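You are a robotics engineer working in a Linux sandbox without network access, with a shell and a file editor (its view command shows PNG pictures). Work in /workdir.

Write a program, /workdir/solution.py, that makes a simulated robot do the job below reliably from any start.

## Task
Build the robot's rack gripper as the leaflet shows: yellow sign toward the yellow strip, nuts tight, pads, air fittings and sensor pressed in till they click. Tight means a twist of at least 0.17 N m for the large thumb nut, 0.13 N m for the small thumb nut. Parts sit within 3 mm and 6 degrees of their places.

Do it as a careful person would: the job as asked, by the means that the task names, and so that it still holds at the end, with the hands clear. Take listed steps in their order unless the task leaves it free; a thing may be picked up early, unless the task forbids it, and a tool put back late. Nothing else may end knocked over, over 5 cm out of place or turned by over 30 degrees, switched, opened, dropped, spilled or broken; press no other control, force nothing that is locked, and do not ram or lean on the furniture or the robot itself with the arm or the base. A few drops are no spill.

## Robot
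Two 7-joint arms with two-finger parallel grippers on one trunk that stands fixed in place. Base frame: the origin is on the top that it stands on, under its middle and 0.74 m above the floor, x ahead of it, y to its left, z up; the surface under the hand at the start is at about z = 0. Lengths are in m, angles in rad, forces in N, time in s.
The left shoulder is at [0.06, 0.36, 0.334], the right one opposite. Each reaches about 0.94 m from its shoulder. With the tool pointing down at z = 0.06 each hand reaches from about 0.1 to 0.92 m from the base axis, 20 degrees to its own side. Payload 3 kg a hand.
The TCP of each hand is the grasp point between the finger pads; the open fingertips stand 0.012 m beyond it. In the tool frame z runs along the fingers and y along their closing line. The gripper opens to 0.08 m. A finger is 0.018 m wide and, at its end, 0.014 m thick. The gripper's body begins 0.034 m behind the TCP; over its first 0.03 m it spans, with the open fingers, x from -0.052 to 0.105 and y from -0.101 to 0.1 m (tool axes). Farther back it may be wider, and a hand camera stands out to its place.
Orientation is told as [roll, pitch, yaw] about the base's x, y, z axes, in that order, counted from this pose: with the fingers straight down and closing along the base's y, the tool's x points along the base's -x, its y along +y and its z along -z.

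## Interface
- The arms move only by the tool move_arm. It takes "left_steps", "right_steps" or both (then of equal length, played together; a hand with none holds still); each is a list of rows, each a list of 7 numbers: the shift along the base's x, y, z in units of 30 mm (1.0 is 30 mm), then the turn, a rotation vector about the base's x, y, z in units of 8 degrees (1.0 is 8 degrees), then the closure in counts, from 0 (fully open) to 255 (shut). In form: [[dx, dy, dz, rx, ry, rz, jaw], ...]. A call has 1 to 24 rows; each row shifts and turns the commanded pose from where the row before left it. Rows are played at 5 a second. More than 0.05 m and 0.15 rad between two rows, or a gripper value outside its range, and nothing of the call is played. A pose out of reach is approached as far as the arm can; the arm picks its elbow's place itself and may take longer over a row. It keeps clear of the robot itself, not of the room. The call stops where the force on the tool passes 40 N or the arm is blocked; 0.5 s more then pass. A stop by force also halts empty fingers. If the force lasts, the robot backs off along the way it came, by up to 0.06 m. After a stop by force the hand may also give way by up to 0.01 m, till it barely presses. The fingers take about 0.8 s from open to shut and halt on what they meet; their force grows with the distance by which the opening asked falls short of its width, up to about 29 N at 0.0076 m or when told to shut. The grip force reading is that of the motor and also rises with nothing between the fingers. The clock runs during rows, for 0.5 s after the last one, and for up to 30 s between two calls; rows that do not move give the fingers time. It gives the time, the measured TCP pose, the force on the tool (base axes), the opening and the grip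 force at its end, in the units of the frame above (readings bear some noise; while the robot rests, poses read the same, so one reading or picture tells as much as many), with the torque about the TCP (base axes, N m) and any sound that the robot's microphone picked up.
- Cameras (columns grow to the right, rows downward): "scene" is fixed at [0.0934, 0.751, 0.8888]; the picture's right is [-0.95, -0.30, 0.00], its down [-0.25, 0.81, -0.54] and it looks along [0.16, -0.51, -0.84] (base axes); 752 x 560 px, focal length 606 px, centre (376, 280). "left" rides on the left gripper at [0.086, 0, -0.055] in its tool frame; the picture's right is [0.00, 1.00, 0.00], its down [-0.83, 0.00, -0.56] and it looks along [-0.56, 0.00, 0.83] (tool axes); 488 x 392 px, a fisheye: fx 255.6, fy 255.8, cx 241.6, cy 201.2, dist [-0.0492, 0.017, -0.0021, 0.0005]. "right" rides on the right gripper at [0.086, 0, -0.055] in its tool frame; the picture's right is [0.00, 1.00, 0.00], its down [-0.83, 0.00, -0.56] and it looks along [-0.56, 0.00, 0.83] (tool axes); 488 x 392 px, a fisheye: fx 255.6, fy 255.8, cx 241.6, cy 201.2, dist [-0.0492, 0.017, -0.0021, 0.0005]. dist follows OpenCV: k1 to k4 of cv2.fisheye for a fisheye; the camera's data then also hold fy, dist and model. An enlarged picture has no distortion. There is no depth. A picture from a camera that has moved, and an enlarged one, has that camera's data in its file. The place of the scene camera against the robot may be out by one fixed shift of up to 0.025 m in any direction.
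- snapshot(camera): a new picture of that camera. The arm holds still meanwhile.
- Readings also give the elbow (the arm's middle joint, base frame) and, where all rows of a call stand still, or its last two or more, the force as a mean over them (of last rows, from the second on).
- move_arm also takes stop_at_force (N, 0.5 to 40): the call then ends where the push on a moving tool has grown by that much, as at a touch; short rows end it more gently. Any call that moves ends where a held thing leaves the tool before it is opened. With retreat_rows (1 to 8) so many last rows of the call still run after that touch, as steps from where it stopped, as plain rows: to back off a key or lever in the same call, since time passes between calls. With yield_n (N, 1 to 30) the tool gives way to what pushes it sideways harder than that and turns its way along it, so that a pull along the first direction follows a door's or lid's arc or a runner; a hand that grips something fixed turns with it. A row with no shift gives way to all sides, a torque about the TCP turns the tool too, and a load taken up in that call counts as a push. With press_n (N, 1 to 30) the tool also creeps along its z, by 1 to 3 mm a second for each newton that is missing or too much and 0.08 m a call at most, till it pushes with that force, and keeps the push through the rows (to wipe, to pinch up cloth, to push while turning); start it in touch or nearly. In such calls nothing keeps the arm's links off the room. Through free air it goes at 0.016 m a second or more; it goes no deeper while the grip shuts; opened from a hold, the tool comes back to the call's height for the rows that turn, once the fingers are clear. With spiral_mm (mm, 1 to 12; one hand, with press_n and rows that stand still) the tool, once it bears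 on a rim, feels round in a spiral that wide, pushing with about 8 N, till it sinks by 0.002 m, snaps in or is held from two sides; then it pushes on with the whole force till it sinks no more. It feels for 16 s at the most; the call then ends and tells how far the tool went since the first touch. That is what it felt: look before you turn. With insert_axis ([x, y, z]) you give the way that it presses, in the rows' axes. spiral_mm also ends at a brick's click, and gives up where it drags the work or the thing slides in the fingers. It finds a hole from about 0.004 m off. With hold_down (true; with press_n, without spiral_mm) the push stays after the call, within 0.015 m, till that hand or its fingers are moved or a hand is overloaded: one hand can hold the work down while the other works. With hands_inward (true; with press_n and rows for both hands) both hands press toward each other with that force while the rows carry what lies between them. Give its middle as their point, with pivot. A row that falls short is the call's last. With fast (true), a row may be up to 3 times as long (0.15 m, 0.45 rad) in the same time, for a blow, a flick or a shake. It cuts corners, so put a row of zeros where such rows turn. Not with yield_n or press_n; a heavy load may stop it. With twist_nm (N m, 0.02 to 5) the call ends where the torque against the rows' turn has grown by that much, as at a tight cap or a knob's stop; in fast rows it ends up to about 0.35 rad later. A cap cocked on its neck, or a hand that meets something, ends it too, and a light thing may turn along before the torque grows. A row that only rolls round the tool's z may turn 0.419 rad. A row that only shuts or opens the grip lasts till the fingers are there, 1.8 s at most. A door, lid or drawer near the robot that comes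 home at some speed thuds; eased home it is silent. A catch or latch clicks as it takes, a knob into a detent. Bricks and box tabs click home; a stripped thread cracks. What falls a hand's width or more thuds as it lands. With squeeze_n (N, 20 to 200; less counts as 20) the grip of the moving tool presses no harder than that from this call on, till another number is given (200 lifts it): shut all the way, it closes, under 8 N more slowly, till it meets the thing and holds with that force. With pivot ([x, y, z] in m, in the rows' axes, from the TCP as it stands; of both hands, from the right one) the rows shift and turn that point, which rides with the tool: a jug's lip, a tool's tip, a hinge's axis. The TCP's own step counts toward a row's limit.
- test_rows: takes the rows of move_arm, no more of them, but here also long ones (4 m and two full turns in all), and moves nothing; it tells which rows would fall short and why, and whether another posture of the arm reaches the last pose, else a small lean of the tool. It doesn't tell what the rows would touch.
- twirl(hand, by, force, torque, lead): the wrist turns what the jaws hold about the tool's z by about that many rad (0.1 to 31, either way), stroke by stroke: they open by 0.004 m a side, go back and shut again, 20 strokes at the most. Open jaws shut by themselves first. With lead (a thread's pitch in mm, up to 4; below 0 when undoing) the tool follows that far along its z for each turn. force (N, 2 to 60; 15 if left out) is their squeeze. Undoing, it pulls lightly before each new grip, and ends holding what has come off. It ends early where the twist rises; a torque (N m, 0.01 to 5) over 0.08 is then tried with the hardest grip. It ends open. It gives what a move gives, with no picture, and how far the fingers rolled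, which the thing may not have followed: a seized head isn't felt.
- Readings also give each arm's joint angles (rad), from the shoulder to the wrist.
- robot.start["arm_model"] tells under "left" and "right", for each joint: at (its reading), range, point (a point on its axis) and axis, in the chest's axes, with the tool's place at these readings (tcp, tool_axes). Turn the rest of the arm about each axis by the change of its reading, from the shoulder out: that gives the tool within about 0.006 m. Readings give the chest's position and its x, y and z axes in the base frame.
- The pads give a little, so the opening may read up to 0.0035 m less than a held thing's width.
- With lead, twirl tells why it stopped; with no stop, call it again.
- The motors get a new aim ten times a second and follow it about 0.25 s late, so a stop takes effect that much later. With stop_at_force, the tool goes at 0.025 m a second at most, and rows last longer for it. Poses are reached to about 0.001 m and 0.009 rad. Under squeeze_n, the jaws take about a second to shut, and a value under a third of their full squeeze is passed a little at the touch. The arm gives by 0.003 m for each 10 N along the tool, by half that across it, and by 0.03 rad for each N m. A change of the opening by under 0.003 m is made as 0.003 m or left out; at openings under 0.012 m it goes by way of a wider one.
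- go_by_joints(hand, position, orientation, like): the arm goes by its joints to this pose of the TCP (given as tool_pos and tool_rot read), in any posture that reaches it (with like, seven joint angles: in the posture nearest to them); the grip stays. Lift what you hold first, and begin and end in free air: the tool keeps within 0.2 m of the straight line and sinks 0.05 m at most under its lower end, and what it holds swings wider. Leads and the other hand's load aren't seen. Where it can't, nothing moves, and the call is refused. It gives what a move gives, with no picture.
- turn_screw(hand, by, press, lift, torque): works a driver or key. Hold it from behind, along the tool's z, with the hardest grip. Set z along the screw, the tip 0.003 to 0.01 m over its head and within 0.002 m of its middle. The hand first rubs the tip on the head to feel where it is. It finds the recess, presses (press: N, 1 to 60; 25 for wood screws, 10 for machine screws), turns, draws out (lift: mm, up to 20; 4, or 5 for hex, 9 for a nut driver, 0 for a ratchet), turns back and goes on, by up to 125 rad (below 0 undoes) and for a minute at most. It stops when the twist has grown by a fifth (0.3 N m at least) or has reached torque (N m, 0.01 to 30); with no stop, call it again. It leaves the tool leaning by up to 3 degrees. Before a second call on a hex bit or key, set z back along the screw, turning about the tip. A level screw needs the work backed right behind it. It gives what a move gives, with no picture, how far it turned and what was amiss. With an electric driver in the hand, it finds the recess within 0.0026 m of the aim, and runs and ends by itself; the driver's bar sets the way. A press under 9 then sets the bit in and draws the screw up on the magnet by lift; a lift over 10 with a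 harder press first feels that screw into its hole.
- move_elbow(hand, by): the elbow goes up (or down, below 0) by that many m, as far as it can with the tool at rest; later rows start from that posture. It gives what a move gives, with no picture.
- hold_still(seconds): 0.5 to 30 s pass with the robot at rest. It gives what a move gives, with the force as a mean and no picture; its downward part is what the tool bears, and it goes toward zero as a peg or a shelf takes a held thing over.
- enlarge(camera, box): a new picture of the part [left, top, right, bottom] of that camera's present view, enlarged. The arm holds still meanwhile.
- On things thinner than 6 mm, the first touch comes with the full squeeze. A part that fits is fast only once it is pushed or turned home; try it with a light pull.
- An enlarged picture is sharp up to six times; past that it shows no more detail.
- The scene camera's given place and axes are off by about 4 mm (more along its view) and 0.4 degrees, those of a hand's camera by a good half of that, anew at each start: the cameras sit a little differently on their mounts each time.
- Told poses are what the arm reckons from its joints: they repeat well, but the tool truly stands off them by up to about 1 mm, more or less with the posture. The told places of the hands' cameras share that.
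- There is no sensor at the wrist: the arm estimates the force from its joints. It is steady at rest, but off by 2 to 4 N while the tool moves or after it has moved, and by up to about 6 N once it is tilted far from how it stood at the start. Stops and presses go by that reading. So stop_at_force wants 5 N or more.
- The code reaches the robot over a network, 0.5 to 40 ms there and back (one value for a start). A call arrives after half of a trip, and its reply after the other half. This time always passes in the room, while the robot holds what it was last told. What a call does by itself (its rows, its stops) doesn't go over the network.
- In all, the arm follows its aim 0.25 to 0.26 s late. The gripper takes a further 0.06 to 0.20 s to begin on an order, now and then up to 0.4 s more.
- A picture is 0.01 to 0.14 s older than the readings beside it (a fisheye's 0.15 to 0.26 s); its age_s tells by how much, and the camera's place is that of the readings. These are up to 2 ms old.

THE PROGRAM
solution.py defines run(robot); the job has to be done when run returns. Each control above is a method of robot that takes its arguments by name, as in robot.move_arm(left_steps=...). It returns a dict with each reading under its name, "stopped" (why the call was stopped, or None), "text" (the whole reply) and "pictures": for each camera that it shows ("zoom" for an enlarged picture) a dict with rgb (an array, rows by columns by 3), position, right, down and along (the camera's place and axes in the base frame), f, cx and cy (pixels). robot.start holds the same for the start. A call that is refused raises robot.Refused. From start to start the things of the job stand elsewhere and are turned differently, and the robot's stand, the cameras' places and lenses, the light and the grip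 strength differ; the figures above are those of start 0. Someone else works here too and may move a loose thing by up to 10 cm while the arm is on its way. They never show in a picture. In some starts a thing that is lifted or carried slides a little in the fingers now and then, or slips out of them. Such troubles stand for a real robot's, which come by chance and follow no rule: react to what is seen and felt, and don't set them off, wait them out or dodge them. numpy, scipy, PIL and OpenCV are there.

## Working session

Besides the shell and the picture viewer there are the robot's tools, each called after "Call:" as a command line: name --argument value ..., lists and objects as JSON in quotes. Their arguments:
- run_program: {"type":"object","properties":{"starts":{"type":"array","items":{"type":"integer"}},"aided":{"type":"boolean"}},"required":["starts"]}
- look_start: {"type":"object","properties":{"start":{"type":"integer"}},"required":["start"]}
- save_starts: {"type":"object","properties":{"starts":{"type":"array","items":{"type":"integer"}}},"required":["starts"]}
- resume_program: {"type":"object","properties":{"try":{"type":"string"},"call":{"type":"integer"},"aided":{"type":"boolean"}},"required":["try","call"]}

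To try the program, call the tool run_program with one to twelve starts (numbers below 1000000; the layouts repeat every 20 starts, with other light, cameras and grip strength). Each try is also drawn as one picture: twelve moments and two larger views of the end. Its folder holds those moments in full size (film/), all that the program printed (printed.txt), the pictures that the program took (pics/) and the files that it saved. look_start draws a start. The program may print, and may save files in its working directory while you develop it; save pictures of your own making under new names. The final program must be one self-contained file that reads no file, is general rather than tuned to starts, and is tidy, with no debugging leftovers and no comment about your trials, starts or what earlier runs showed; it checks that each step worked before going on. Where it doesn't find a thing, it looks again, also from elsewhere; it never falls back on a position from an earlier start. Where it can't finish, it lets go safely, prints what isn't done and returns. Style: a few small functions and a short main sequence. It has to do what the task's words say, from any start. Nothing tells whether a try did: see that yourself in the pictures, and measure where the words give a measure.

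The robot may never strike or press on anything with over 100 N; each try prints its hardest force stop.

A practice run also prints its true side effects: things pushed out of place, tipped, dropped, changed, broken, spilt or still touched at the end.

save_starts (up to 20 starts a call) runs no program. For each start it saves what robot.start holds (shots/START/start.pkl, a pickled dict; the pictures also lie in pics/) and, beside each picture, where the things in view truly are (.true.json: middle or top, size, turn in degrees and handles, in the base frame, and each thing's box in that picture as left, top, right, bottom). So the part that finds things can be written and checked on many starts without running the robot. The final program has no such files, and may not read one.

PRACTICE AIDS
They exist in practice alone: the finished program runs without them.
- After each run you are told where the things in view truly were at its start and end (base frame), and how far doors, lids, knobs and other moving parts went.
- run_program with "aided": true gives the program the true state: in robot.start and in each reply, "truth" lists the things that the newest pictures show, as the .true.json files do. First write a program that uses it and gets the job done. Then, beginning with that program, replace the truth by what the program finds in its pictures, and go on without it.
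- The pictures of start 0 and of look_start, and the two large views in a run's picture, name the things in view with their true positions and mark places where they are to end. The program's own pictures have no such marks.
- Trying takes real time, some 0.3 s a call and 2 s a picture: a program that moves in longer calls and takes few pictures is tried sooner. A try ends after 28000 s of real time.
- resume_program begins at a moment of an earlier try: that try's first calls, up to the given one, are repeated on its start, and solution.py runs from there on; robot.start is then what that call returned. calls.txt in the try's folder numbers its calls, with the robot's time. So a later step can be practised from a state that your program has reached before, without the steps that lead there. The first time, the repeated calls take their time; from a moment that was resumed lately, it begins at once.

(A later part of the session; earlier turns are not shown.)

View /workdir/dev/mont0.png

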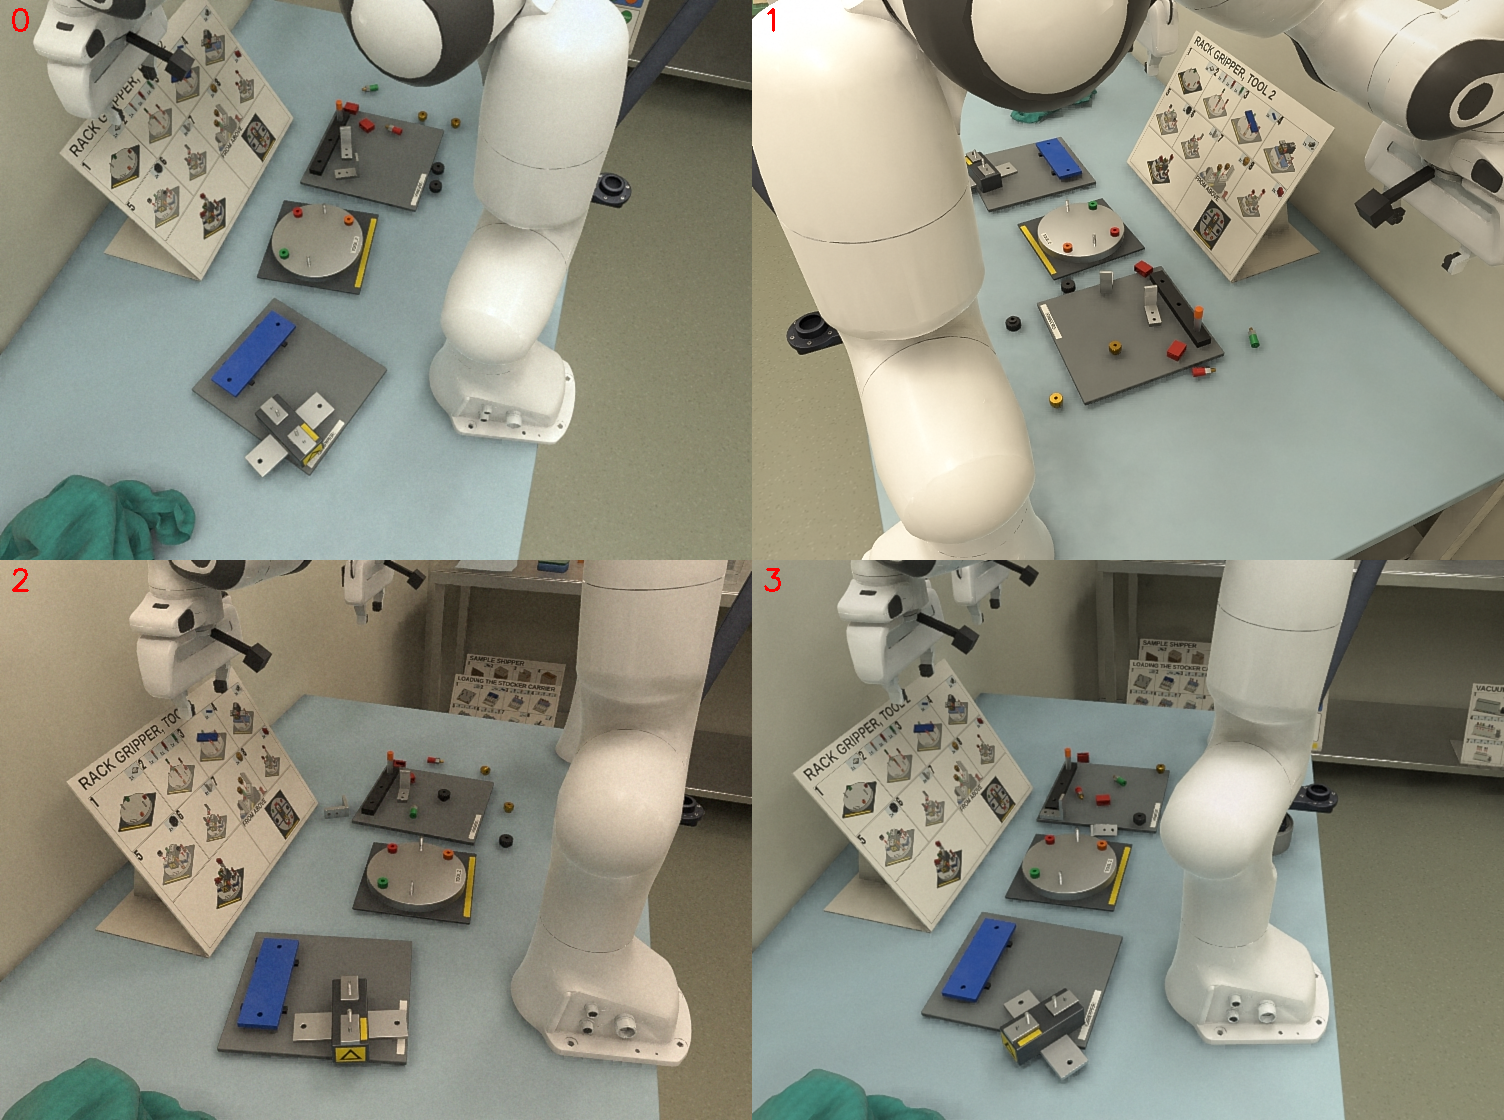

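View /workdir/dev/mont12.png

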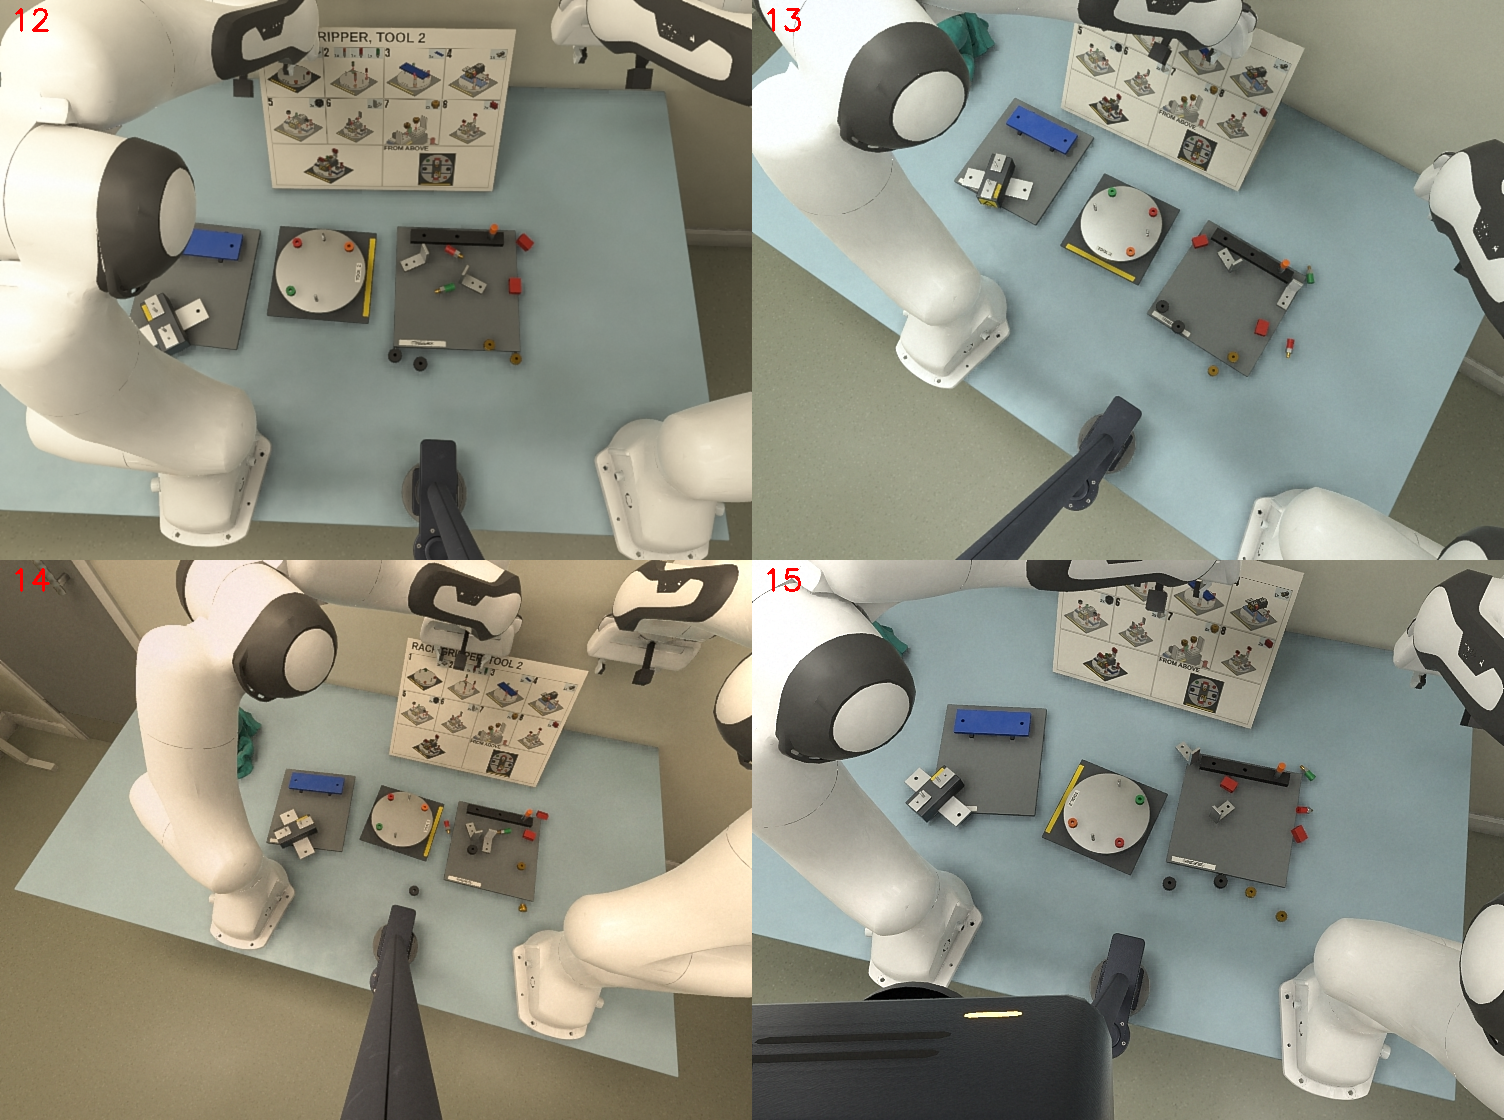

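```bash
cd /workdir; cat > solution.py <<'E'
import numpy as np, cv2
def run(robot):
    r=robot.move_arm(left_steps=[[-1,1,0.3,0,0,0,0]]*8, right_steps=[[-0.5,-1,0,0,0,0,0]]*8)
    print(r['text']); print(r.keys(), r['pictures'].keys())
    print(robot.start.get('truth'))
    boxes=[[255,20,525,200],[260,45,390,145],[385,45,515,145],[262,120,392,200],[380,120,510,200],[260,215,385,330],[390,215,540,380]]
    for b in boxes:
        r=robot.enlarge(camera='scene',box=b)
        p=r['pictures']['zoom']
        print(r['text'],{k:(v if k!='rgb' else v.shape) for k,v in p.items()})
E
```

```text
(no output)
```

Call:
run_program --starts '[12]' --aided true

```text
start 12: the program ran to its end; ended at 3 s after 8 calls; force stops 0; side effects: none; picture: runs/003_start12/film.png
truly, at the start (base frame, m): tool plate middle [0.369, 0.202, 0.026], turned -3.0 degrees; adapter plate middle [0.414, 0.426, 0.022], turned -95.0 degrees; gripper body middle [0.256, 0.465, 0.041], turned 122.0 degrees; gripper finger middle [0.394, 0.038, 0.035], turned -153.0 degrees; gripper finger middle [0.357, -0.068, 0.035], turned -27.0 degrees; large thumb nut middle [0.208, 0.023, 0.009], turned 175.0 degrees; small thumb nut middle [0.223, -0.141, 0.008], turned -158.0 degrees; finger pad middle [0.442, -0.165, 0.012], turned -128.0 degrees; large thumb nut middle [0.221, 0.067, 0.009], turned -127.0 degrees; small thumb nut middle [0.243, -0.094, 0.019], turned 162.0 degrees; finger pad middle [0.354, -0.143, 0.018], turned 0.0 degrees; green air fitting middle [0.344, -0.017, 0.018], turned -70.0 degrees; red air fitting middle [0.414, -0.036, 0.018], turned 60.0 degrees; rack sensor middle [0.444, -0.1, 0.043], turned -90.0 degrees; gripper leaflet middle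 [0.641, 0.103, 0.133], turned -89.0 degrees; gripper body board middle [0.344, 0.432, 0.009], turned -95.0 degrees
truly, at the end (base frame, m): tool plate middle [0.369, 0.202, 0.026], turned -3.0 degrees; adapter plate middle [0.414, 0.426, 0.022], turned -95.0 degrees; gripper body middle [0.256, 0.465, 0.041], turned 122.0 degrees; gripper finger middle [0.394, 0.038, 0.035], turned -153.0 degrees; gripper finger middle [0.357, -0.068, 0.035], turned -27.0 degrees; large thumb nut middle [0.208, 0.023, 0.009], turned 175.0 degrees; small thumb nut middle [0.223, -0.141, 0.008], turned -158.0 degrees; finger pad middle [0.442, -0.165, 0.012], turned -128.0 degrees; large thumb nut middle [0.221, 0.067, 0.009], turned -127.0 degrees; small thumb nut middle [0.243, -0.094, 0.019], turned 162.0 degrees; finger pad middle [0.354, -0.143, 0.018], turned 0.0 degrees; green air fitting middle [0.344, -0.017, 0.018], turned -70.0 degrees; red air fitting middle [0.414, -0.036, 0.018], turned 60.0 degrees; rack sensor middle [0.444, -0.1, 0.043], turned -90.0 degrees; gripper body board middle [0.344, 0.432, 0.009], turned -95.0 degrees; teal scrub top middle [0.484, 0.779, 0.041], its own corners (two of the hem, then the upper outer ends) [[0.37, 0.785, 0.002], [0.501, 0.804, 0.001], [0.384, 0.678, 0.006], [0.413, 0.848, 0.001]], the middle of its top edge [0.617, 0.752, 0.003], 13% lying open
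3, 0.055], 'yaw': -90.0, 'tilt': 0, 'foot_top_z': [0.015, 0.07]}, {'name': 'gripper leaflet', 'centre': [0.641, 0.103, 0.133], 'size': [0.42, 0.193, 0.265], 'yaw': -89.0, 'tilt': 0, 'foot_top_z': [0.0, 0.265]}, {'name': 'gripper body board', 'centre': [0.344, 0.432, 0.009], 'size': [0.2, 0.23, 0.018], 'yaw': -95.0, 'tilt': 0, 'foot_top_z': [0.0, 0.018]}]
2.79 times; it has an f, cx and cy of its own {'position': array([-0.0316,  0.0842,  1.0569]), 'right': array([ 0.0389, -0.9992,  0.    ]), 'down': array([-0.9388, -0.0366, -0.3424]), 'along': array([ 0.3422,  0.0133, -0.9395]), 'f': 1726.9, 'cx': 337.0, 'cy': 753.5, 'age_s': 0.046, 'rgb': (560, 752, 3)}
5.60 times; it has an f, cx and cy of its own {'position': array([-0.0316,  0.0842,  1.0569]), 'right': array([ 0.0389, -0.9992,  0.    ]), 'down': array([-0.9388, -0.0366, -0.3424]), 'along': array([ 0.3422,  0.0133, -0.9395]), 'f': 3472.2, 'cx': 661.6, 'cy': 1316.0, 'age_s': 0.023, 'rgb': (560, 752, 3)}
5.60 times; it has an f, cx and cy of its own {'position': array([-0.0316,  0.0842,  1.0569]), 'right': array([ 0.0389, -0.9992,  0.    ]), 'down': array([-0.9388, -0.0366, -0.3424]), 'along': array([ 0.3422,  0.0133, -0.9395]), 'f': 3472.2, 'cx': -38.4, 'cy': 1316.0, 'age_s': 0.043, 'rgb': (560, 752, 3)}
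5.79 times; it has an f, cx and cy of its own {'position': array([-0.0316,  0.0842,  1.0569]), 'right': array([ 0.0389, -0.9992,  0.    ]), 'down': array([-0.9388, -0.0366, -0.3424]), 'along': array([ 0.3422,  0.0133, -0.9395]), 'f': 3586.7, 'cx': 659.4, 'cy': 974.2, 'age_s': 0.039, 'rgb': (560, 752, 3)}
5.79 times; it has an f, cx and cy of its own {'position': array([-0.0316,  0.0842,  1.0569]), 'right': array([ 0.0389, -0.9992,  0.    ]), 'down': array([-0.9388, -0.0366, -0.3424]), 'along': array([ 0.3422,  0.0133, -0.9395]), 'f': 3586.7, 'cx': -23.1, 'cy': 974.2, 'age_s': 0.026, 'rgb': (560, 752, 3)}
4.87 times; it has an f, cx and cy of its own {'position': array([-0.0316,  0.0842,  1.0569]), 'right': array([ 0.0389, -0.9992,  0.    ]), 'down': array([-0.9388, -0.0366, -0.3424]), 'along': array([ 0.3422,  0.0133, -0.9395]), 'f': 3019.3, 'cx': 636.5, 'cy': 316.5, 'age_s': 0.046, 'rgb': (560, 752, 3)}
3.39 times; it has an f, cx and cy of its own {'position': array([-0.0316,  0.0842,  1.0569]), 'right': array([ 0.0389, -0.9992,  0.    ]), 'down': array([-0.9388, -0.0366, -0.3424]), 'along': array([ 0.3422,  0.0133, -0.9395]), 'f': 2104.4, 'cx': 73.9, 'cy': 220.6, 'age_s': 0.033, 'rgb': (560, 752, 3)}
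```

```bash
cd /workdir; ls -R runs/003_start12; cat runs/003_start12/printed.txt | head -40; cat runs/003_start12/calls.txt
```

```text
runs/003_start12:
calls.txt
film
film.png
pics
printed.txt
solution.py

runs/003_start12/film:
00_0s.png
01_0s.png
02_0s.png
03_0s.png
04_0s.png
05_0s.png
06_3s.png
07_3s.png
08_3s.png
09_3s.png
10_3s.png
11_3s.png

runs/003_start12/pics:
000_left.json
000_left.png
000_right.json
000_right.png
000_scene.json
000_scene.png
002_zoom.json
002_zoom.png
003_zoom.json
003_zoom.png
004_zoom.json
004_zoom.png
005_zoom.json
005_zoom.png
006_zoom.json
006_zoom.png
007_zoom.json
007_zoom.png
008_zoom.json
008_zoom.png
time_s: 2.9
left_tool_pos: [0.3885, 0.5427, 0.3203]
left_tool_rot: [-0.002, 0.0, 0.001]
left_force: [-0.5, 0.7, -0.1]
left_wrist_torque: [-0.06, 0.0, -0.08]
left_finger_gap: 0.08
left_grip_force: 0.1
left_joint angles: [-0.218, -0.539, -0.274, 2.615, -0.159, 1.056, -0.374]
left_elbow: [-0.0371, 0.361, 0.6458]
right_tool_pos: [0.4758, -0.4677, 0.3353]
right_tool_rot: [0.0, -0.002, 0.0]
right_force: [0.8, 0.8, -1.3]
right_wrist_torque: [-0.01, 0.14, 0.08]
right_finger_gap: 0.08
right_grip_force: 0.1
right_joint angles: [-0.058, -0.365, -0.183, 2.442, -0.073, 1.059, -0.192]
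right_elbow: [0.0221, -0.373, 0.6579]
left joints allow a turn about the tool's z of: [4.014, -3.491]
right joints allow a turn about the tool's z of: [2.443, -4.189]
chest position: [0.0001, 0.0001, 0.3339]
chest axes: [[1.0, 0.0, 0.0], [0.0, 1.0, 0.0], [0.0, 0.0, 1.0]]
dict_keys(['stopped', 'text', 'time_s', 'left_tool_pos', 'left_tool_rot', 'left_force', 'left_wrist_torque', 'left_finger_gap', 'left_grip_force', 'left_joint angles', 'left_elbow', 'right_tool_pos', 'right_tool_rot', 'right_force', 'right_wrist_torque', 'right_finger_gap', 'right_grip_force', 'right_joint angles', 'right_elbow', "left joints allow a turn about the tool's z of", "right joints allow a turn about the tool's z of", 'chest position', 'chest axes', 'truth', 'pictures']) dict_keys([])
[{'name': 'tool plate', 'centre': [0.369, 0.202, 0.026], 'size': [0.176, 0.182, 0.051], 'yaw': -3.0, 'tilt': 0, 'foot_top_z': [0.0, 0.051]}, {'name': 'adapter plate', 'centre': [0.414, 0.426, 0.022], 'size': [0.146, 0.05, 0.008], 'yaw': -95.0, 'tilt': 0, 'foot_top_z': [0.018, 0.026]}, {'name': 'gripper body', 'centre': [0.256, 0.465, 0.041], 'size': [0.14, 0.1, 0.059], 'yaw': 122.0, 'tilt': 0, 'foot_top_z': [0.011, 0.07]}, {'name': 'gripper finger', 'centre': [0.394, 0.038, 0.035], 'size': [0.02, 0.046, 0.047], 'yaw': -153.0, 'tilt': 0, 'foot_top_z': [0.011, 0.058]}, {'name': 'gripper finger', 'centre': [0.357, -0.068, 0.035], 'size': [0.02, 0.046, 0.047], 'yaw': -27.0, 'tilt': 0, 'foot_top_z': [0.011, 0.058]}, {'name': 'large thumb nut', 'centre': [0.208, 0.023, 0.009], 'size': [0.024, 0.024, 0.018], 'yaw': 175.0, 'tilt': 0, 'foot_top_z': [0.0, 0.018]}, {'name': 'small thumb nut', 'centre': [0.223, -0.141, 0.008], 'size': [0.019, 0.019, 0.016], 'yaw': -158.0, 'tilt': 0, 'foot_top_z': [0.0, 0.016]}, {'name': 'finger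 pad', 'centre': [0.442, -0.165, 0.012], 'size': [0.027, 0.013, 0.02], 'yaw': -128.0, 'tilt': 79, 'foot_top_z': [0.0, 0.024]}, {'name': 'large thumb nut', 'centre': [0.221, 0.067, 0.009], 'size': [0.024, 0.024, 0.018], 'yaw': -127.0, 'tilt': 0, 'foot_top_z': [0.0, 0.018]}, {'name': 'small thumb nut', 'centre': [0.243, -0.094, 0.019], 'size': [0.019, 0.019, 0.016], 'yaw': 162.0, 'tilt': 0, 'foot_top_z': [0.011, 0.027]}, {'name': 'finger pad', 'centre': [0.354, -0.143, 0.018], 'size': [0.027, 0.013, 0.02], 'yaw': 0.0, 'tilt': 90, 'foot_top_z': [0.011, 0.024]}, {'name': 'green air fitting', 'centre': [0.344, -0.017, 0.018], 'size': [0.014, 0.014, 0.035], 'yaw': -70.0, 'tilt': 91, 'foot_top_z': [0.011, 0.025]}, {'name': 'red air fitting', 'centre': [0.414, -0.036, 0.018], 'size': [0.014, 0.014, 0.035], 'yaw': 60.0, 'tilt': 91, 'foot_top_z': [0.011, 0.025]}, {'name': 'rack sensor', 'centre': [0.444, -0.1, 0.043], 'size': [0.013, 0.013, 0.055], 'yaw': -90.0, 'tilt': 0, 'foot_top_z': [0.015, 0.07]}, {'name': 'gripper leaflet', 'centre': [0.641, 0.103, 0.133], 'size': [0.42, 0.193, 0.265], 'yaw': -89.0, 'tilt': 0, 'foot_top_z': [0.0, 0.265]}, {'name': 'gripper body board', 'centre': [0.344, 0.432, 0.009], 'size': [0.2, 0.23, 0.018], 'yaw': -95.0, 'tilt': 0, 'foot_top_z': [0.0, 0.018]}]
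2.79 times; it has an f, cx and cy of its own {'position': array([-0.0316,  0.0842,  1.0569]), 'right': array([ 0.0389, -0.9992,  0.    ]), 'down': array([-0.9388, -0.0366, -0.3424]), 'along': array([ 0.3422,  0.0133, -0.9395]), 'f': 1726.9, 'cx': 337.0, 'cy': 753.5, 'age_s': 0.046, 'rgb': (560, 752, 3)}
5.60 times; it has an f, cx and cy of its own {'position': array([-0.0316,  0.0842,  1.0569]), 'right': array([ 0.0389, -0.9992,  0.    ]), 'down': array([-0.9388, -0.0366, -0.3424]), 'along': array([ 0.3422,  0.0133, -0.9395]), 'f': 3472.2, 'cx': 661.6, 'cy': 1316.0, 'age_s': 0.023, 'rgb': (560, 752, 3)}
5.60 times; it has an f, cx and cy of its own {'position': array([-0.0316,  0.0842,  1.0569]), 'right': array([ 0.0389, -0.9992,  0.    ]), 'down': array([-0.9388, -0.0366, -0.3424]), 'along': array([ 0.3422,  0.0133, -0.9395]), 'f': 3472.2, 'cx': -38.4, 'cy': 1316.0, 'age_s': 0.043, 'rgb': (560, 752, 3)}
5.79 times; it has an f, cx and cy of its own {'position': array([-0.0316,  0.0842,  1.0569]), 'right': array([ 0.0389, -0.9992,  0.    ]), 'down': array([-0.9388, -0.0366, -0.3424]), 'along': array([ 0.3422,  0.0133, -0.9395]), 'f': 3586.7, 'cx': 659.4, 'cy': 974.2, 'age_s': 0.039, 'rgb': (560, 752, 3)}
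5.79 times; it has an f, cx and cy of its own {'position': array([-0.0316,  0.0842,  1.0569]), 'right': array([ 0.0389, -0.9992,  0.    ]), 'down': array([-0.9388, -0.0366, -0.3424]), 'along': array([ 0.3422,  0.0133, -0.9395]), 'f': 3586.7, 'cx': -23.1, 'cy': 974.2, 'age_s': 0.026, 'rgb': (560, 752, 3)}
4.87 times; it has an f, cx and cy of its own {'position': array([-0.0316,  0.0842,  1.0569]), 'right': array([ 0.0389, -0.9992,  0.    ]), 'down': array([-0.9388, -0.0366, -0.3424]), 'along': array([ 0.3422,  0.0133, -0.9395]), 'f': 3019.3, 'cx': 636.5, 'cy': 316.5, 'age_s': 0.046, 'rgb': (560, 752, 3)}
3.39 times; it has an f, cx and cy of its own {'position': array([-0.0316,  0.0842,  1.0569]), 'right': array([ 0.0389, -0.9992,  0.    ]), 'down': array([-0.9388, -0.0366, -0.3424]), 'along': array([ 0.3422,  0.0133, -0.9395]), 'f': 2104.4, 'cx': 73.9, 'cy': 220.6, 'age_s': 0.033, 'rgb': (560, 752, 3)}
1 2.9 s move_arm
2 2.9 s enlarge
3 2.9 s enlarge
4 2.9 s enlarge
5 3.0 s enlarge
6 3.0 s enlarge
7 3.0 s enlarge
8 3.0 s enlarge
```

View /workdir/runs/003_start12/pics/002_zoom.png

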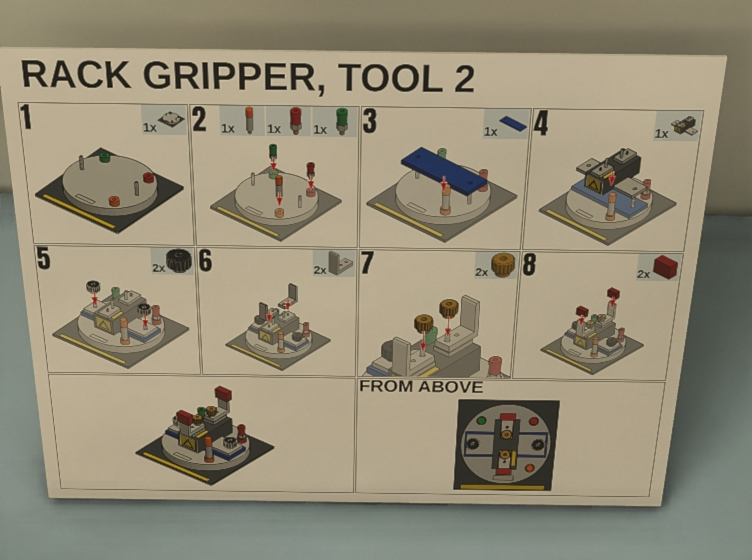

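```bash
cd /workdir; cat > dev/mt.py <<'E'
import sys,cv2,numpy as np
# mt.py out cols scale files...
out,cols,sc=sys.argv[1],int(sys.argv[2]),float(sys.argv[3])
ims=[cv2.imread(f) for f in sys.argv[4:]]
ims=[cv2.resize(i,None,fx=sc,fy=sc,interpolation=cv2.INTER_AREA if sc<1 else cv2.INTER_CUBIC) for i in ims]
h=max(i.shape[0] for i in ims); w=max(i.shape[1] for i in ims)
rows=(len(ims)+cols-1)//cols
M=np.zeros((h*rows,w*cols,3),np.uint8)
for k,i in enumerate(ims):
    M[k//cols*h:k//cols*h+i.shape[0],k%cols*w:k%cols*w+i.shape[1]]=i
    cv2.putText(M,sys.argv[4+k].split('/')[-1][:-4],(k%cols*w+3,k//cols*h+14),0,0.45,(255,0,255),1)
cv2.imwrite(out,M)
E
python3 dev/mt.py dev/a.png 2 1 runs/003_start12/pics/00[3-6]_zoom.png
```

```text
(no output)
```

View /workdir/dev/a.png

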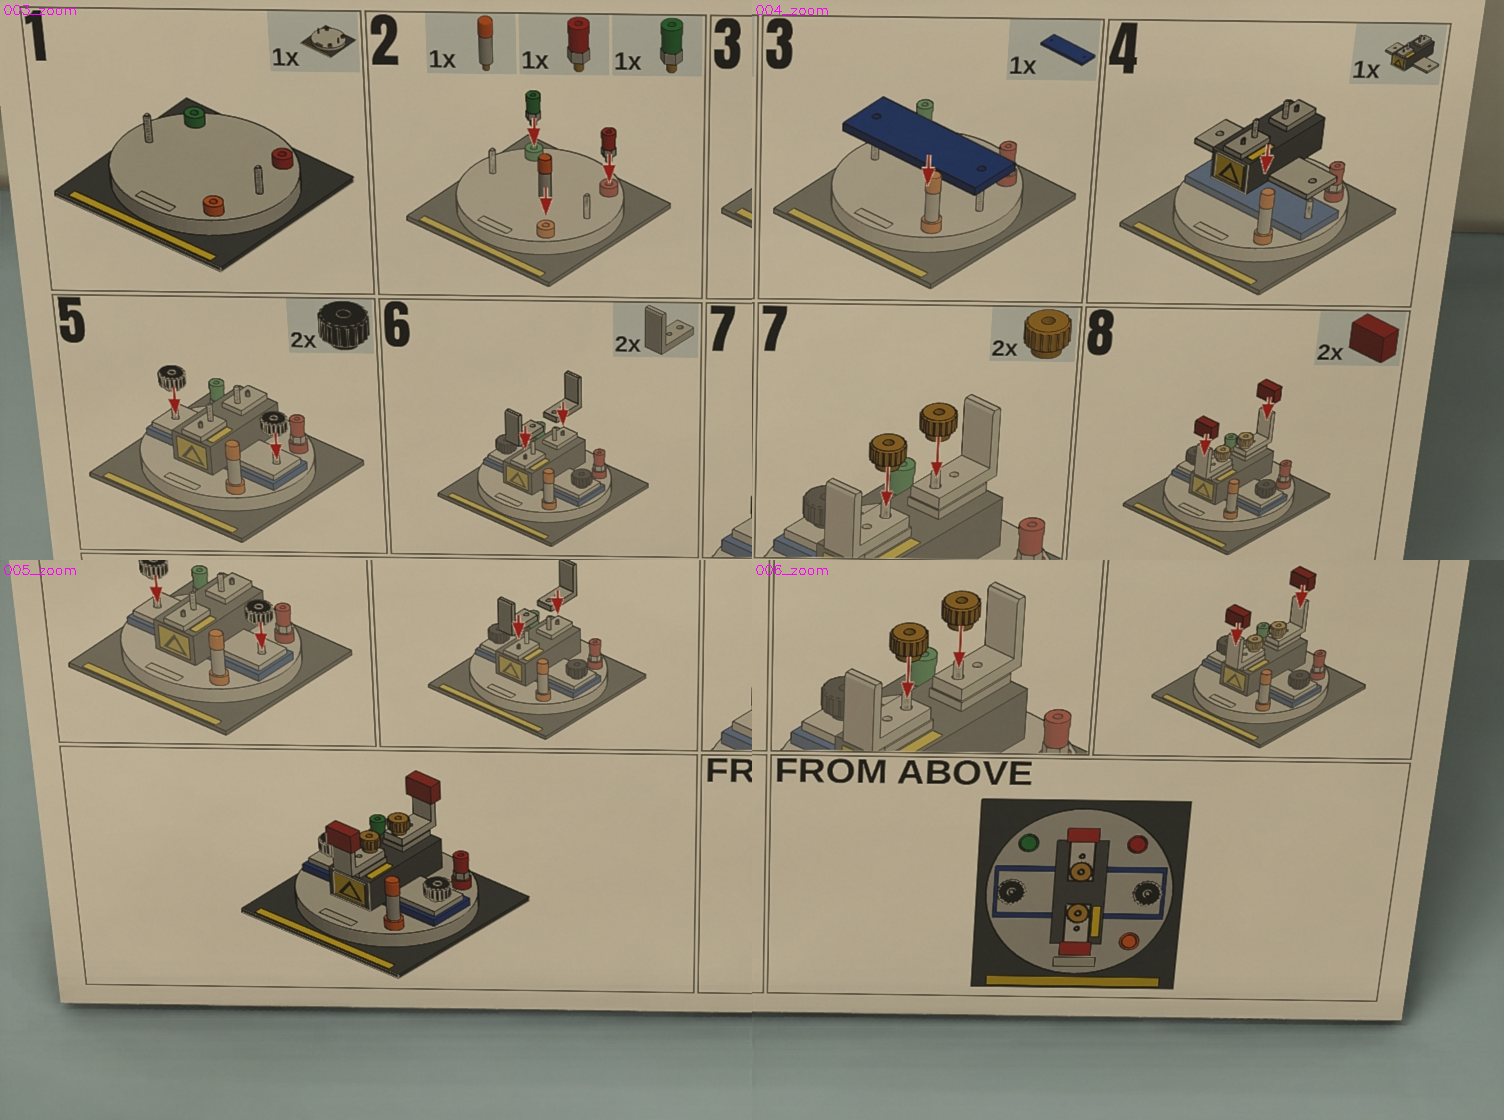

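```bash
cd /workdir; cat > dev/lib0.py <<'E'
import numpy as np, cv2, pickle, time
from scipy.spatial.transform import Rotation as Rot
R0=np.diag([-1.,1,-1])
def rot(v): return Rot.from_rotvec(v).as_matrix()
def Rz(a): return rot([0,0,a])
def Ry(a): return rot([0,a,0])
def Rx(a): return rot([a,0,0])
D=np.radians
class B:
    def __init__(s,robot):
        s.robot=robot; s.r=robot.start; s.jaw={'left':0,'right':0}; s.log=[]
    def pose(s,h):
        return np.array(s.r[h+'_tool_pos']), Rot.from_euler('xyz',s.r[h+'_tool_rot']).as_matrix()@R0
    def goto(s,h,p,R,step=0.045,ang=0.14,**kw):
        p0,Ra=s.pose(h); d=np.array(p)-p0; w=Rot.from_matrix(R@Ra.T).as_rotvec()
        n=int(max(1,np.ceil(np.linalg.norm(d)/step),np.ceil(np.linalg.norm(w)/ang)))
        row=[*(d/n/0.03),*(w/n/D(8)),s.jaw[h]]
        while n>0:
            s.r=s.robot.move_arm(**{h+'_steps':[list(map(float,row))]*min(n,24)},**kw); n-=24
            if s.r['stopped']: print('STOP',s.r['stopped']); break
        p1,R1=s.pose(h)
        print('goto',h,np.round(p,4),'err',np.round((p1-p)*1000,1),np.round(Rot.from_matrix(R1@R.T).as_rotvec(),4),s.r[h+'_force'],s.r['time_s'])
    def grip(s,h,j,**kw):
        s.jaw[h]=j; s.r=s.robot.move_arm(**{h+'_steps':[[0,0,0,0,0,0,j]]},**kw)
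        print('grip',j,s.r[h+'_finger_gap'],s.r[h+'_grip_force'])
    def zoom(s,cam,P,z=3,tag=''):
        if cam=='scene':
            c=s.robot.start['pictures']['scene']; W,H=752,560
            q=np.array([c['right'],c['down'],c['along']])@(np.array(P)-c['position']); u=c['cx']+c['f']*q[0]/q[2]; v=c['cy']+c['f']*q[1]/q[2]
        else:
            p,R=s.pose(cam); W,H=488,392
            q=np.array([[0,1,0],[-.827,0,-.562],[-.562,0,.827]])@(R.T@(np.array(P)-p)-[0.086,0,-0.055])
            r=np.hypot(q[0],q[1]); t=np.arctan2(r,q[2]); td=t*(1-0.0492*t**2+0.017*t**4-0.0021*t**6+0.0005*t**8)
            u=241.6+255.6*td*q[0]/r; v=201.2+255.8*td*q[1]/r
        r=s.robot.enlarge(camera=cam,box=[float(u-W/2/z),float(v-H/2/z),float(u+W/2/z),float(v+H/2/z)])
        pic=r['pictures']['zoom']
        s.log.append(dict(tag=tag,cam=cam,pic=pic,r={k:v for k,v in s.r.items() if k!='pictures'},truth=r.get('truth')))
        return pic
    def snap(s,cam,tag=''):
        r=s.robot.snapshot(camera=cam); pic=r['pictures'][cam]
        s.log.append(dict(tag=tag,cam=cam,pic=pic,r={k:v for k,v in s.r.items() if k!='pictures'},truth=r.get('truth')))
        return pic
    def view(s,h,P,yaw,dist=0.16,pitch=0):
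        R=Rz(D(yaw))@Ry(D(pitch))@R0
        s.goto(h,np.array(P)-R@(np.array([0.086,0,-0.055])+dist*np.array([-.562,0,.827])),R)
    def save(s): pickle.dump(s.log,open('log.pkl','wb'))
E
cat dev/lib0.py > solution.py; cat >> solution.py <<'E'
def run(robot):
    b=B(robot)
    T=robot.start['truth']
    b.goto('left',[0.40,0.3,0.27],R0)
    b.goto('right',[0.40,-0.3,0.27],R0)
    P=[0.369,0.202,0.025]
    for yaw in (0,80,-80):
        b.view('left',P,yaw,0.24)
        b.snap('left'); p=b.zoom('left',P,2.2,'plate')
        print({k:v for k,v in p.items() if k!='rgb'})
    P=[0.256,0.465,0.04]
    b.goto('left',[0.35,0.4,0.22],R0)
    for yaw in (0,80,-80):
        b.view('left',P,yaw,0.24,pitch=10)
        b.zoom('left',P,2.8,'body')
    P=[0.414,0.426,0.022]
    b.view('left',P,0,0.22,pitch=10); b.zoom('left',P,2.5,'adapter')
    b.goto('left',[0.40,0.4,0.27],R0)
    for t in T:
        if t['centre'][1]<0.1 and max(t['size'])<0.1:
            P=t['centre']
            b.view('right',P,0,0.2); b.zoom('right',P,6,t['name'])
    b.goto('right',[0.35,-0.1,0.2],R0)
    b.snap('right')
    b.zoom('scene',[0.35,-0.1,0.26],3)
    b.goto('right',[0.35,-0.1,0.2],Rz(D(90))@R0)
    b.zoom('scene',[0.35,-0.1,0.26],3)
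    b.save()
E
```

```text
(no output)
```

Call:
run_program --starts '[12]' --aided true

```text
start 12: the program ran to its end; ended at 49 s after 48 calls; force stops 0; side effects: none; picture: runs/004_start12/film.png
truly, at the start (base frame, m): tool plate middle [0.369, 0.202, 0.026], turned -3.0 degrees; adapter plate middle [0.414, 0.426, 0.022], turned -95.0 degrees; gripper body middle [0.256, 0.465, 0.041], turned 122.0 degrees; gripper finger middle [0.394, 0.038, 0.035], turned -153.0 degrees; gripper finger middle [0.357, -0.068, 0.035], turned -27.0 degrees; large thumb nut middle [0.208, 0.023, 0.009], turned 175.0 degrees; small thumb nut middle [0.223, -0.141, 0.008], turned -158.0 degrees; finger pad middle [0.442, -0.165, 0.012], turned -128.0 degrees; large thumb nut middle [0.221, 0.067, 0.009], turned -127.0 degrees; small thumb nut middle [0.243, -0.094, 0.019], turned 162.0 degrees; finger pad middle [0.354, -0.143, 0.018], turned 0.0 degrees; green air fitting middle [0.344, -0.017, 0.018], turned -70.0 degrees; red air fitting middle [0.414, -0.036, 0.018], turned 60.0 degrees; rack sensor middle [0.444, -0.1, 0.043], turned -90.0 degrees; gripper leaflet middle [0.641, 0.103, 0.133], turned -89.0 degrees; gripper body board middle [0.344, 0.432, 0.009], turned -95.0 degrees
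truly, at the end (base frame, m): tool plate middle [0.369, 0.202, 0.026], turned -3.0 degrees; adapter plate middle [0.414, 0.426, 0.022], turned -95.0 degrees; gripper body middle [0.256, 0.465, 0.041], turned 122.0 degrees; gripper finger middle [0.394, 0.038, 0.035], turned -153.0 degrees; gripper finger middle [0.357, -0.068, 0.035], turned -27.0 degrees; large thumb nut middle [0.208, 0.023, 0.009], turned 175.0 degrees; small thumb nut middle [0.223, -0.141, 0.008], turned -158.0 degrees; finger pad middle [0.442, -0.165, 0.012], turned -128.0 degrees; large thumb nut middle [0.221, 0.067, 0.009], turned -127.0 degrees; small thumb nut middle [0.243, -0.094, 0.019], turned 162.0 degrees; finger pad middle [0.354, -0.143, 0.018], turned 0.0 degrees; green air fitting middle [0.344, -0.017, 0.018], turned -70.0 degrees; red air fitting middle [0.414, -0.036, 0.018], turned 60.0 degrees; rack sensor middle [0.444, -0.1, 0.043], turned -90.0 degrees; finger parts board middle [0.352, -0.04, 0.012], turned -90.0 degrees; gripper body board middle [0.344, 0.432, 0.009], turned -95.0 degrees
 [-0.9, 0.3, 1.8] 8.0
{'position': array([0.3449, 0.0688, 0.2238]), 'right': array([-0.9841,  0.1776, -0.0038]), 'down': array([0.1448, 0.8148, 0.5615]), 'along': array([ 0.1028,  0.552 , -0.8276]), 'f': 494.4, 'cx': 242.2, 'cy': 243.6, 'age_s': 0.242}
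goto left [0.3605 0.2501 0.1685] err [ 0.4 -0.3  0.2] [0.0027 0.0076 0.0003] [0.4, -0.5, -0.7] 12.5
{'position': array([0.346 , 0.3336, 0.2237]), 'right': array([ 0.9847,  0.1739, -0.006 ]), 'down': array([ 0.1472, -0.8149,  0.5607]), 'along': array([ 0.0926, -0.5531, -0.828 ]), 'f': 494.4, 'cx': 242.0, 'cy': 243.6, 'age_s': 0.246}
goto left [0.35 0.4  0.22] err [0.2 0.  0. ] [-0.002 -0.002  0.002] [-0.1, -0.4, 1.2] 15.1
goto left [0.2328 0.465  0.1898] err [21.5 -9.8  5.4] [ 0.002  -0.0225 -0.0013] [0.6, -0.9, 0.0] 17.6
goto left [0.252  0.4421 0.1898] err [2.2 3.7 1.9] [ 0.0008 -0.0024 -0.3439] [-1.6, 0.3, 1.3] 19.8
goto left [0.252  0.4879 0.1898] err [  2.7 -15.4   2.2] [-0.0044  0.0031  0.9491] [-1.3, 0.1, 0.7] 22.7
goto left [0.399  0.426  0.1535] err [ 0.3 -0.4 -0.3] [-0.      0.0035  0.002 ] [-0.8, 0.6, 0.6] 24.0
goto left [0.4  0.4  0.27] err [-0.6  0.1  0. ] [-0.002 -0.004  0.002] [0.5, 0.4, -0.3] 25.1
goto right [0.3676 0.038  0.1454] err [0.7 1.1 0.8] [-0.002  0.     0.   ] [0.8, -1.1, -1.1] 27.6
goto right [ 0.3306 -0.068   0.1454] err [ 0.  -1.5 -0.5] [ 0.005 -0.002 -0.001] [1.4, 0.8, -1.8] 28.8
goto right [0.1816 0.023  0.1194] err [ 37.3 -22.4   6.7] [ 0.     0.    -0.002] [0.9, -0.4, -1.1] 32.8
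goto right [ 0.1966 -0.141   0.1184] err [ 3.2 24.7  1.8] [ 0.003 -0.    -0.002] [0.3, 1.4, -1.0] 34.1
goto right [ 0.4156 -0.165   0.1224] err [-0.4 -0.8 -0.9] [-0.006 -0.002  0.004] [1.7, 0.0, -0.6] 36.4
goto right [0.1946 0.067  0.1194] err [ 37.2 -39.2   0.3] [ 0.    -0.002  0.   ] [0.3, 0.4, 1.7] 39.1
goto right [ 0.2166 -0.094   0.1294] err [-0.3 -0.1 -0.3] [ 0.007 -0.003  0.002] [0.7, 2.3, -0.9] 40.2
goto right [ 0.3276 -0.143   0.1284] err [ 0.8 -0.4  0.2] [-0.002  0.007 -0.005] [0.6, 0.7, -1.2] 41.7
goto right [ 0.3176 -0.017   0.1284] err [-1.   0.9 -0.2] [-0.007 -0.     0.003] [0.3, 0.6, 0.3] 42.8
goto right [ 0.3876 -0.036   0.1284] err [-0.6  0.3 -0.3] [ 0.007 -0.    -0.003] [0.5, 0.6, -0.5] 44.5
goto right [ 0.4176 -0.1     0.1534] err [0.6 0.4 0.2] [ 0.    -0.002  0.007] [0.0, 0.4, -0.3] 45.4
goto right [ 0.35 -0.1   0.2 ] err [ 0.8 -0.5  0.1] [-0.    -0.007 -0.007] [0.9, 1.2, -1.1] 46.4
goto right [ 0.35 -0.1   0.2 ] err [-1.  -0.4 -0.1] [-0.011  -0.002   0.0052] [1.0, 0.0, -0.5] 49.3
```

```bash
cd /workdir; ls runs/004_start12 runs/004_start12/pics | tr '\n' ' '; cd runs/004_start12; python3 ../../dev/mt.py ../../dev/a.png 3 1 $(ls pics/*zoom.png | head -7) pics/004_left.png;  python3 ../../dev/mt.py ../../dev/b.png 3 1 $(ls pics/*zoom.png | tail -n +8 | head -11) $(ls pics/*right.png | tail -1); python3 ../../dev/mt.py ../../dev/c.png 2 1 $(ls pics/*zoom.png | tail -2)
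```

```text
runs/004_start12: calls.txt film film.png log.pkl pics printed.txt solution.py  runs/004_start12/pics: 000_left.json 000_left.png 000_right.json 000_right.png 000_scene.json 000_scene.png 005_left.json 005_left.png 006_zoom.json 006_zoom.png 008_left.json 008_left.png 009_zoom.json 009_zoom.png 012_left.json 012_left.png 013_zoom.json 013_zoom.png 017_zoom.json 017_zoom.png 019_zoom.json 019_zoom.png 022_zoom.json 022_zoom.png 024_zoom.json 024_zoom.png 027_zoom.json 027_zoom.png 030_zoom.json 030_zoom.png 032_zoom.json 032_zoom.png 035_zoom.json 035_zoom.png 037_zoom.json 037_zoom.png 039_zoom.json 039_zoom.png 042_zoom.json 042_zoom.png 044_zoom.json 044_zoom.png 046_zoom.json 046_zoom.png 048_zoom.json 048_zoom.png 051_zoom.json 051_zoom.png 053_right.json 053_right.png 054_zoom.json 054_zoom.png 056_zoom.json 056_zoom.png [ WARN:0@0.089] global loadsave.cpp:275 findDecoder imread_('pics/004_left.png'): can't open/read file: check file path/integrity
Traceback (most recent call last):
  File "/workdir/runs/004_start12/../../dev/mt.py", line 5, in <module>
    ims=[cv2.resize(i,None,fx=sc,fy=sc,interpolation=cv2.INTER_AREA if sc<1 else cv2.INTER_CUBIC) for i in ims]
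         ~~~~~~~~~~^^^^^^^^^^^^^^^^^^^^^^^^^^^^^^^^^^^^^^^^^^^^^^^^^^^^^^^^^^^^^^^^^^^^^^^^^^^^^^
cv2.error: OpenCV(4.12.0) /io/opencv/modules/imgproc/src/resize.cpp:4208: error: (-215:Assertion failed) !ssize.empty() in function 'resize'
```

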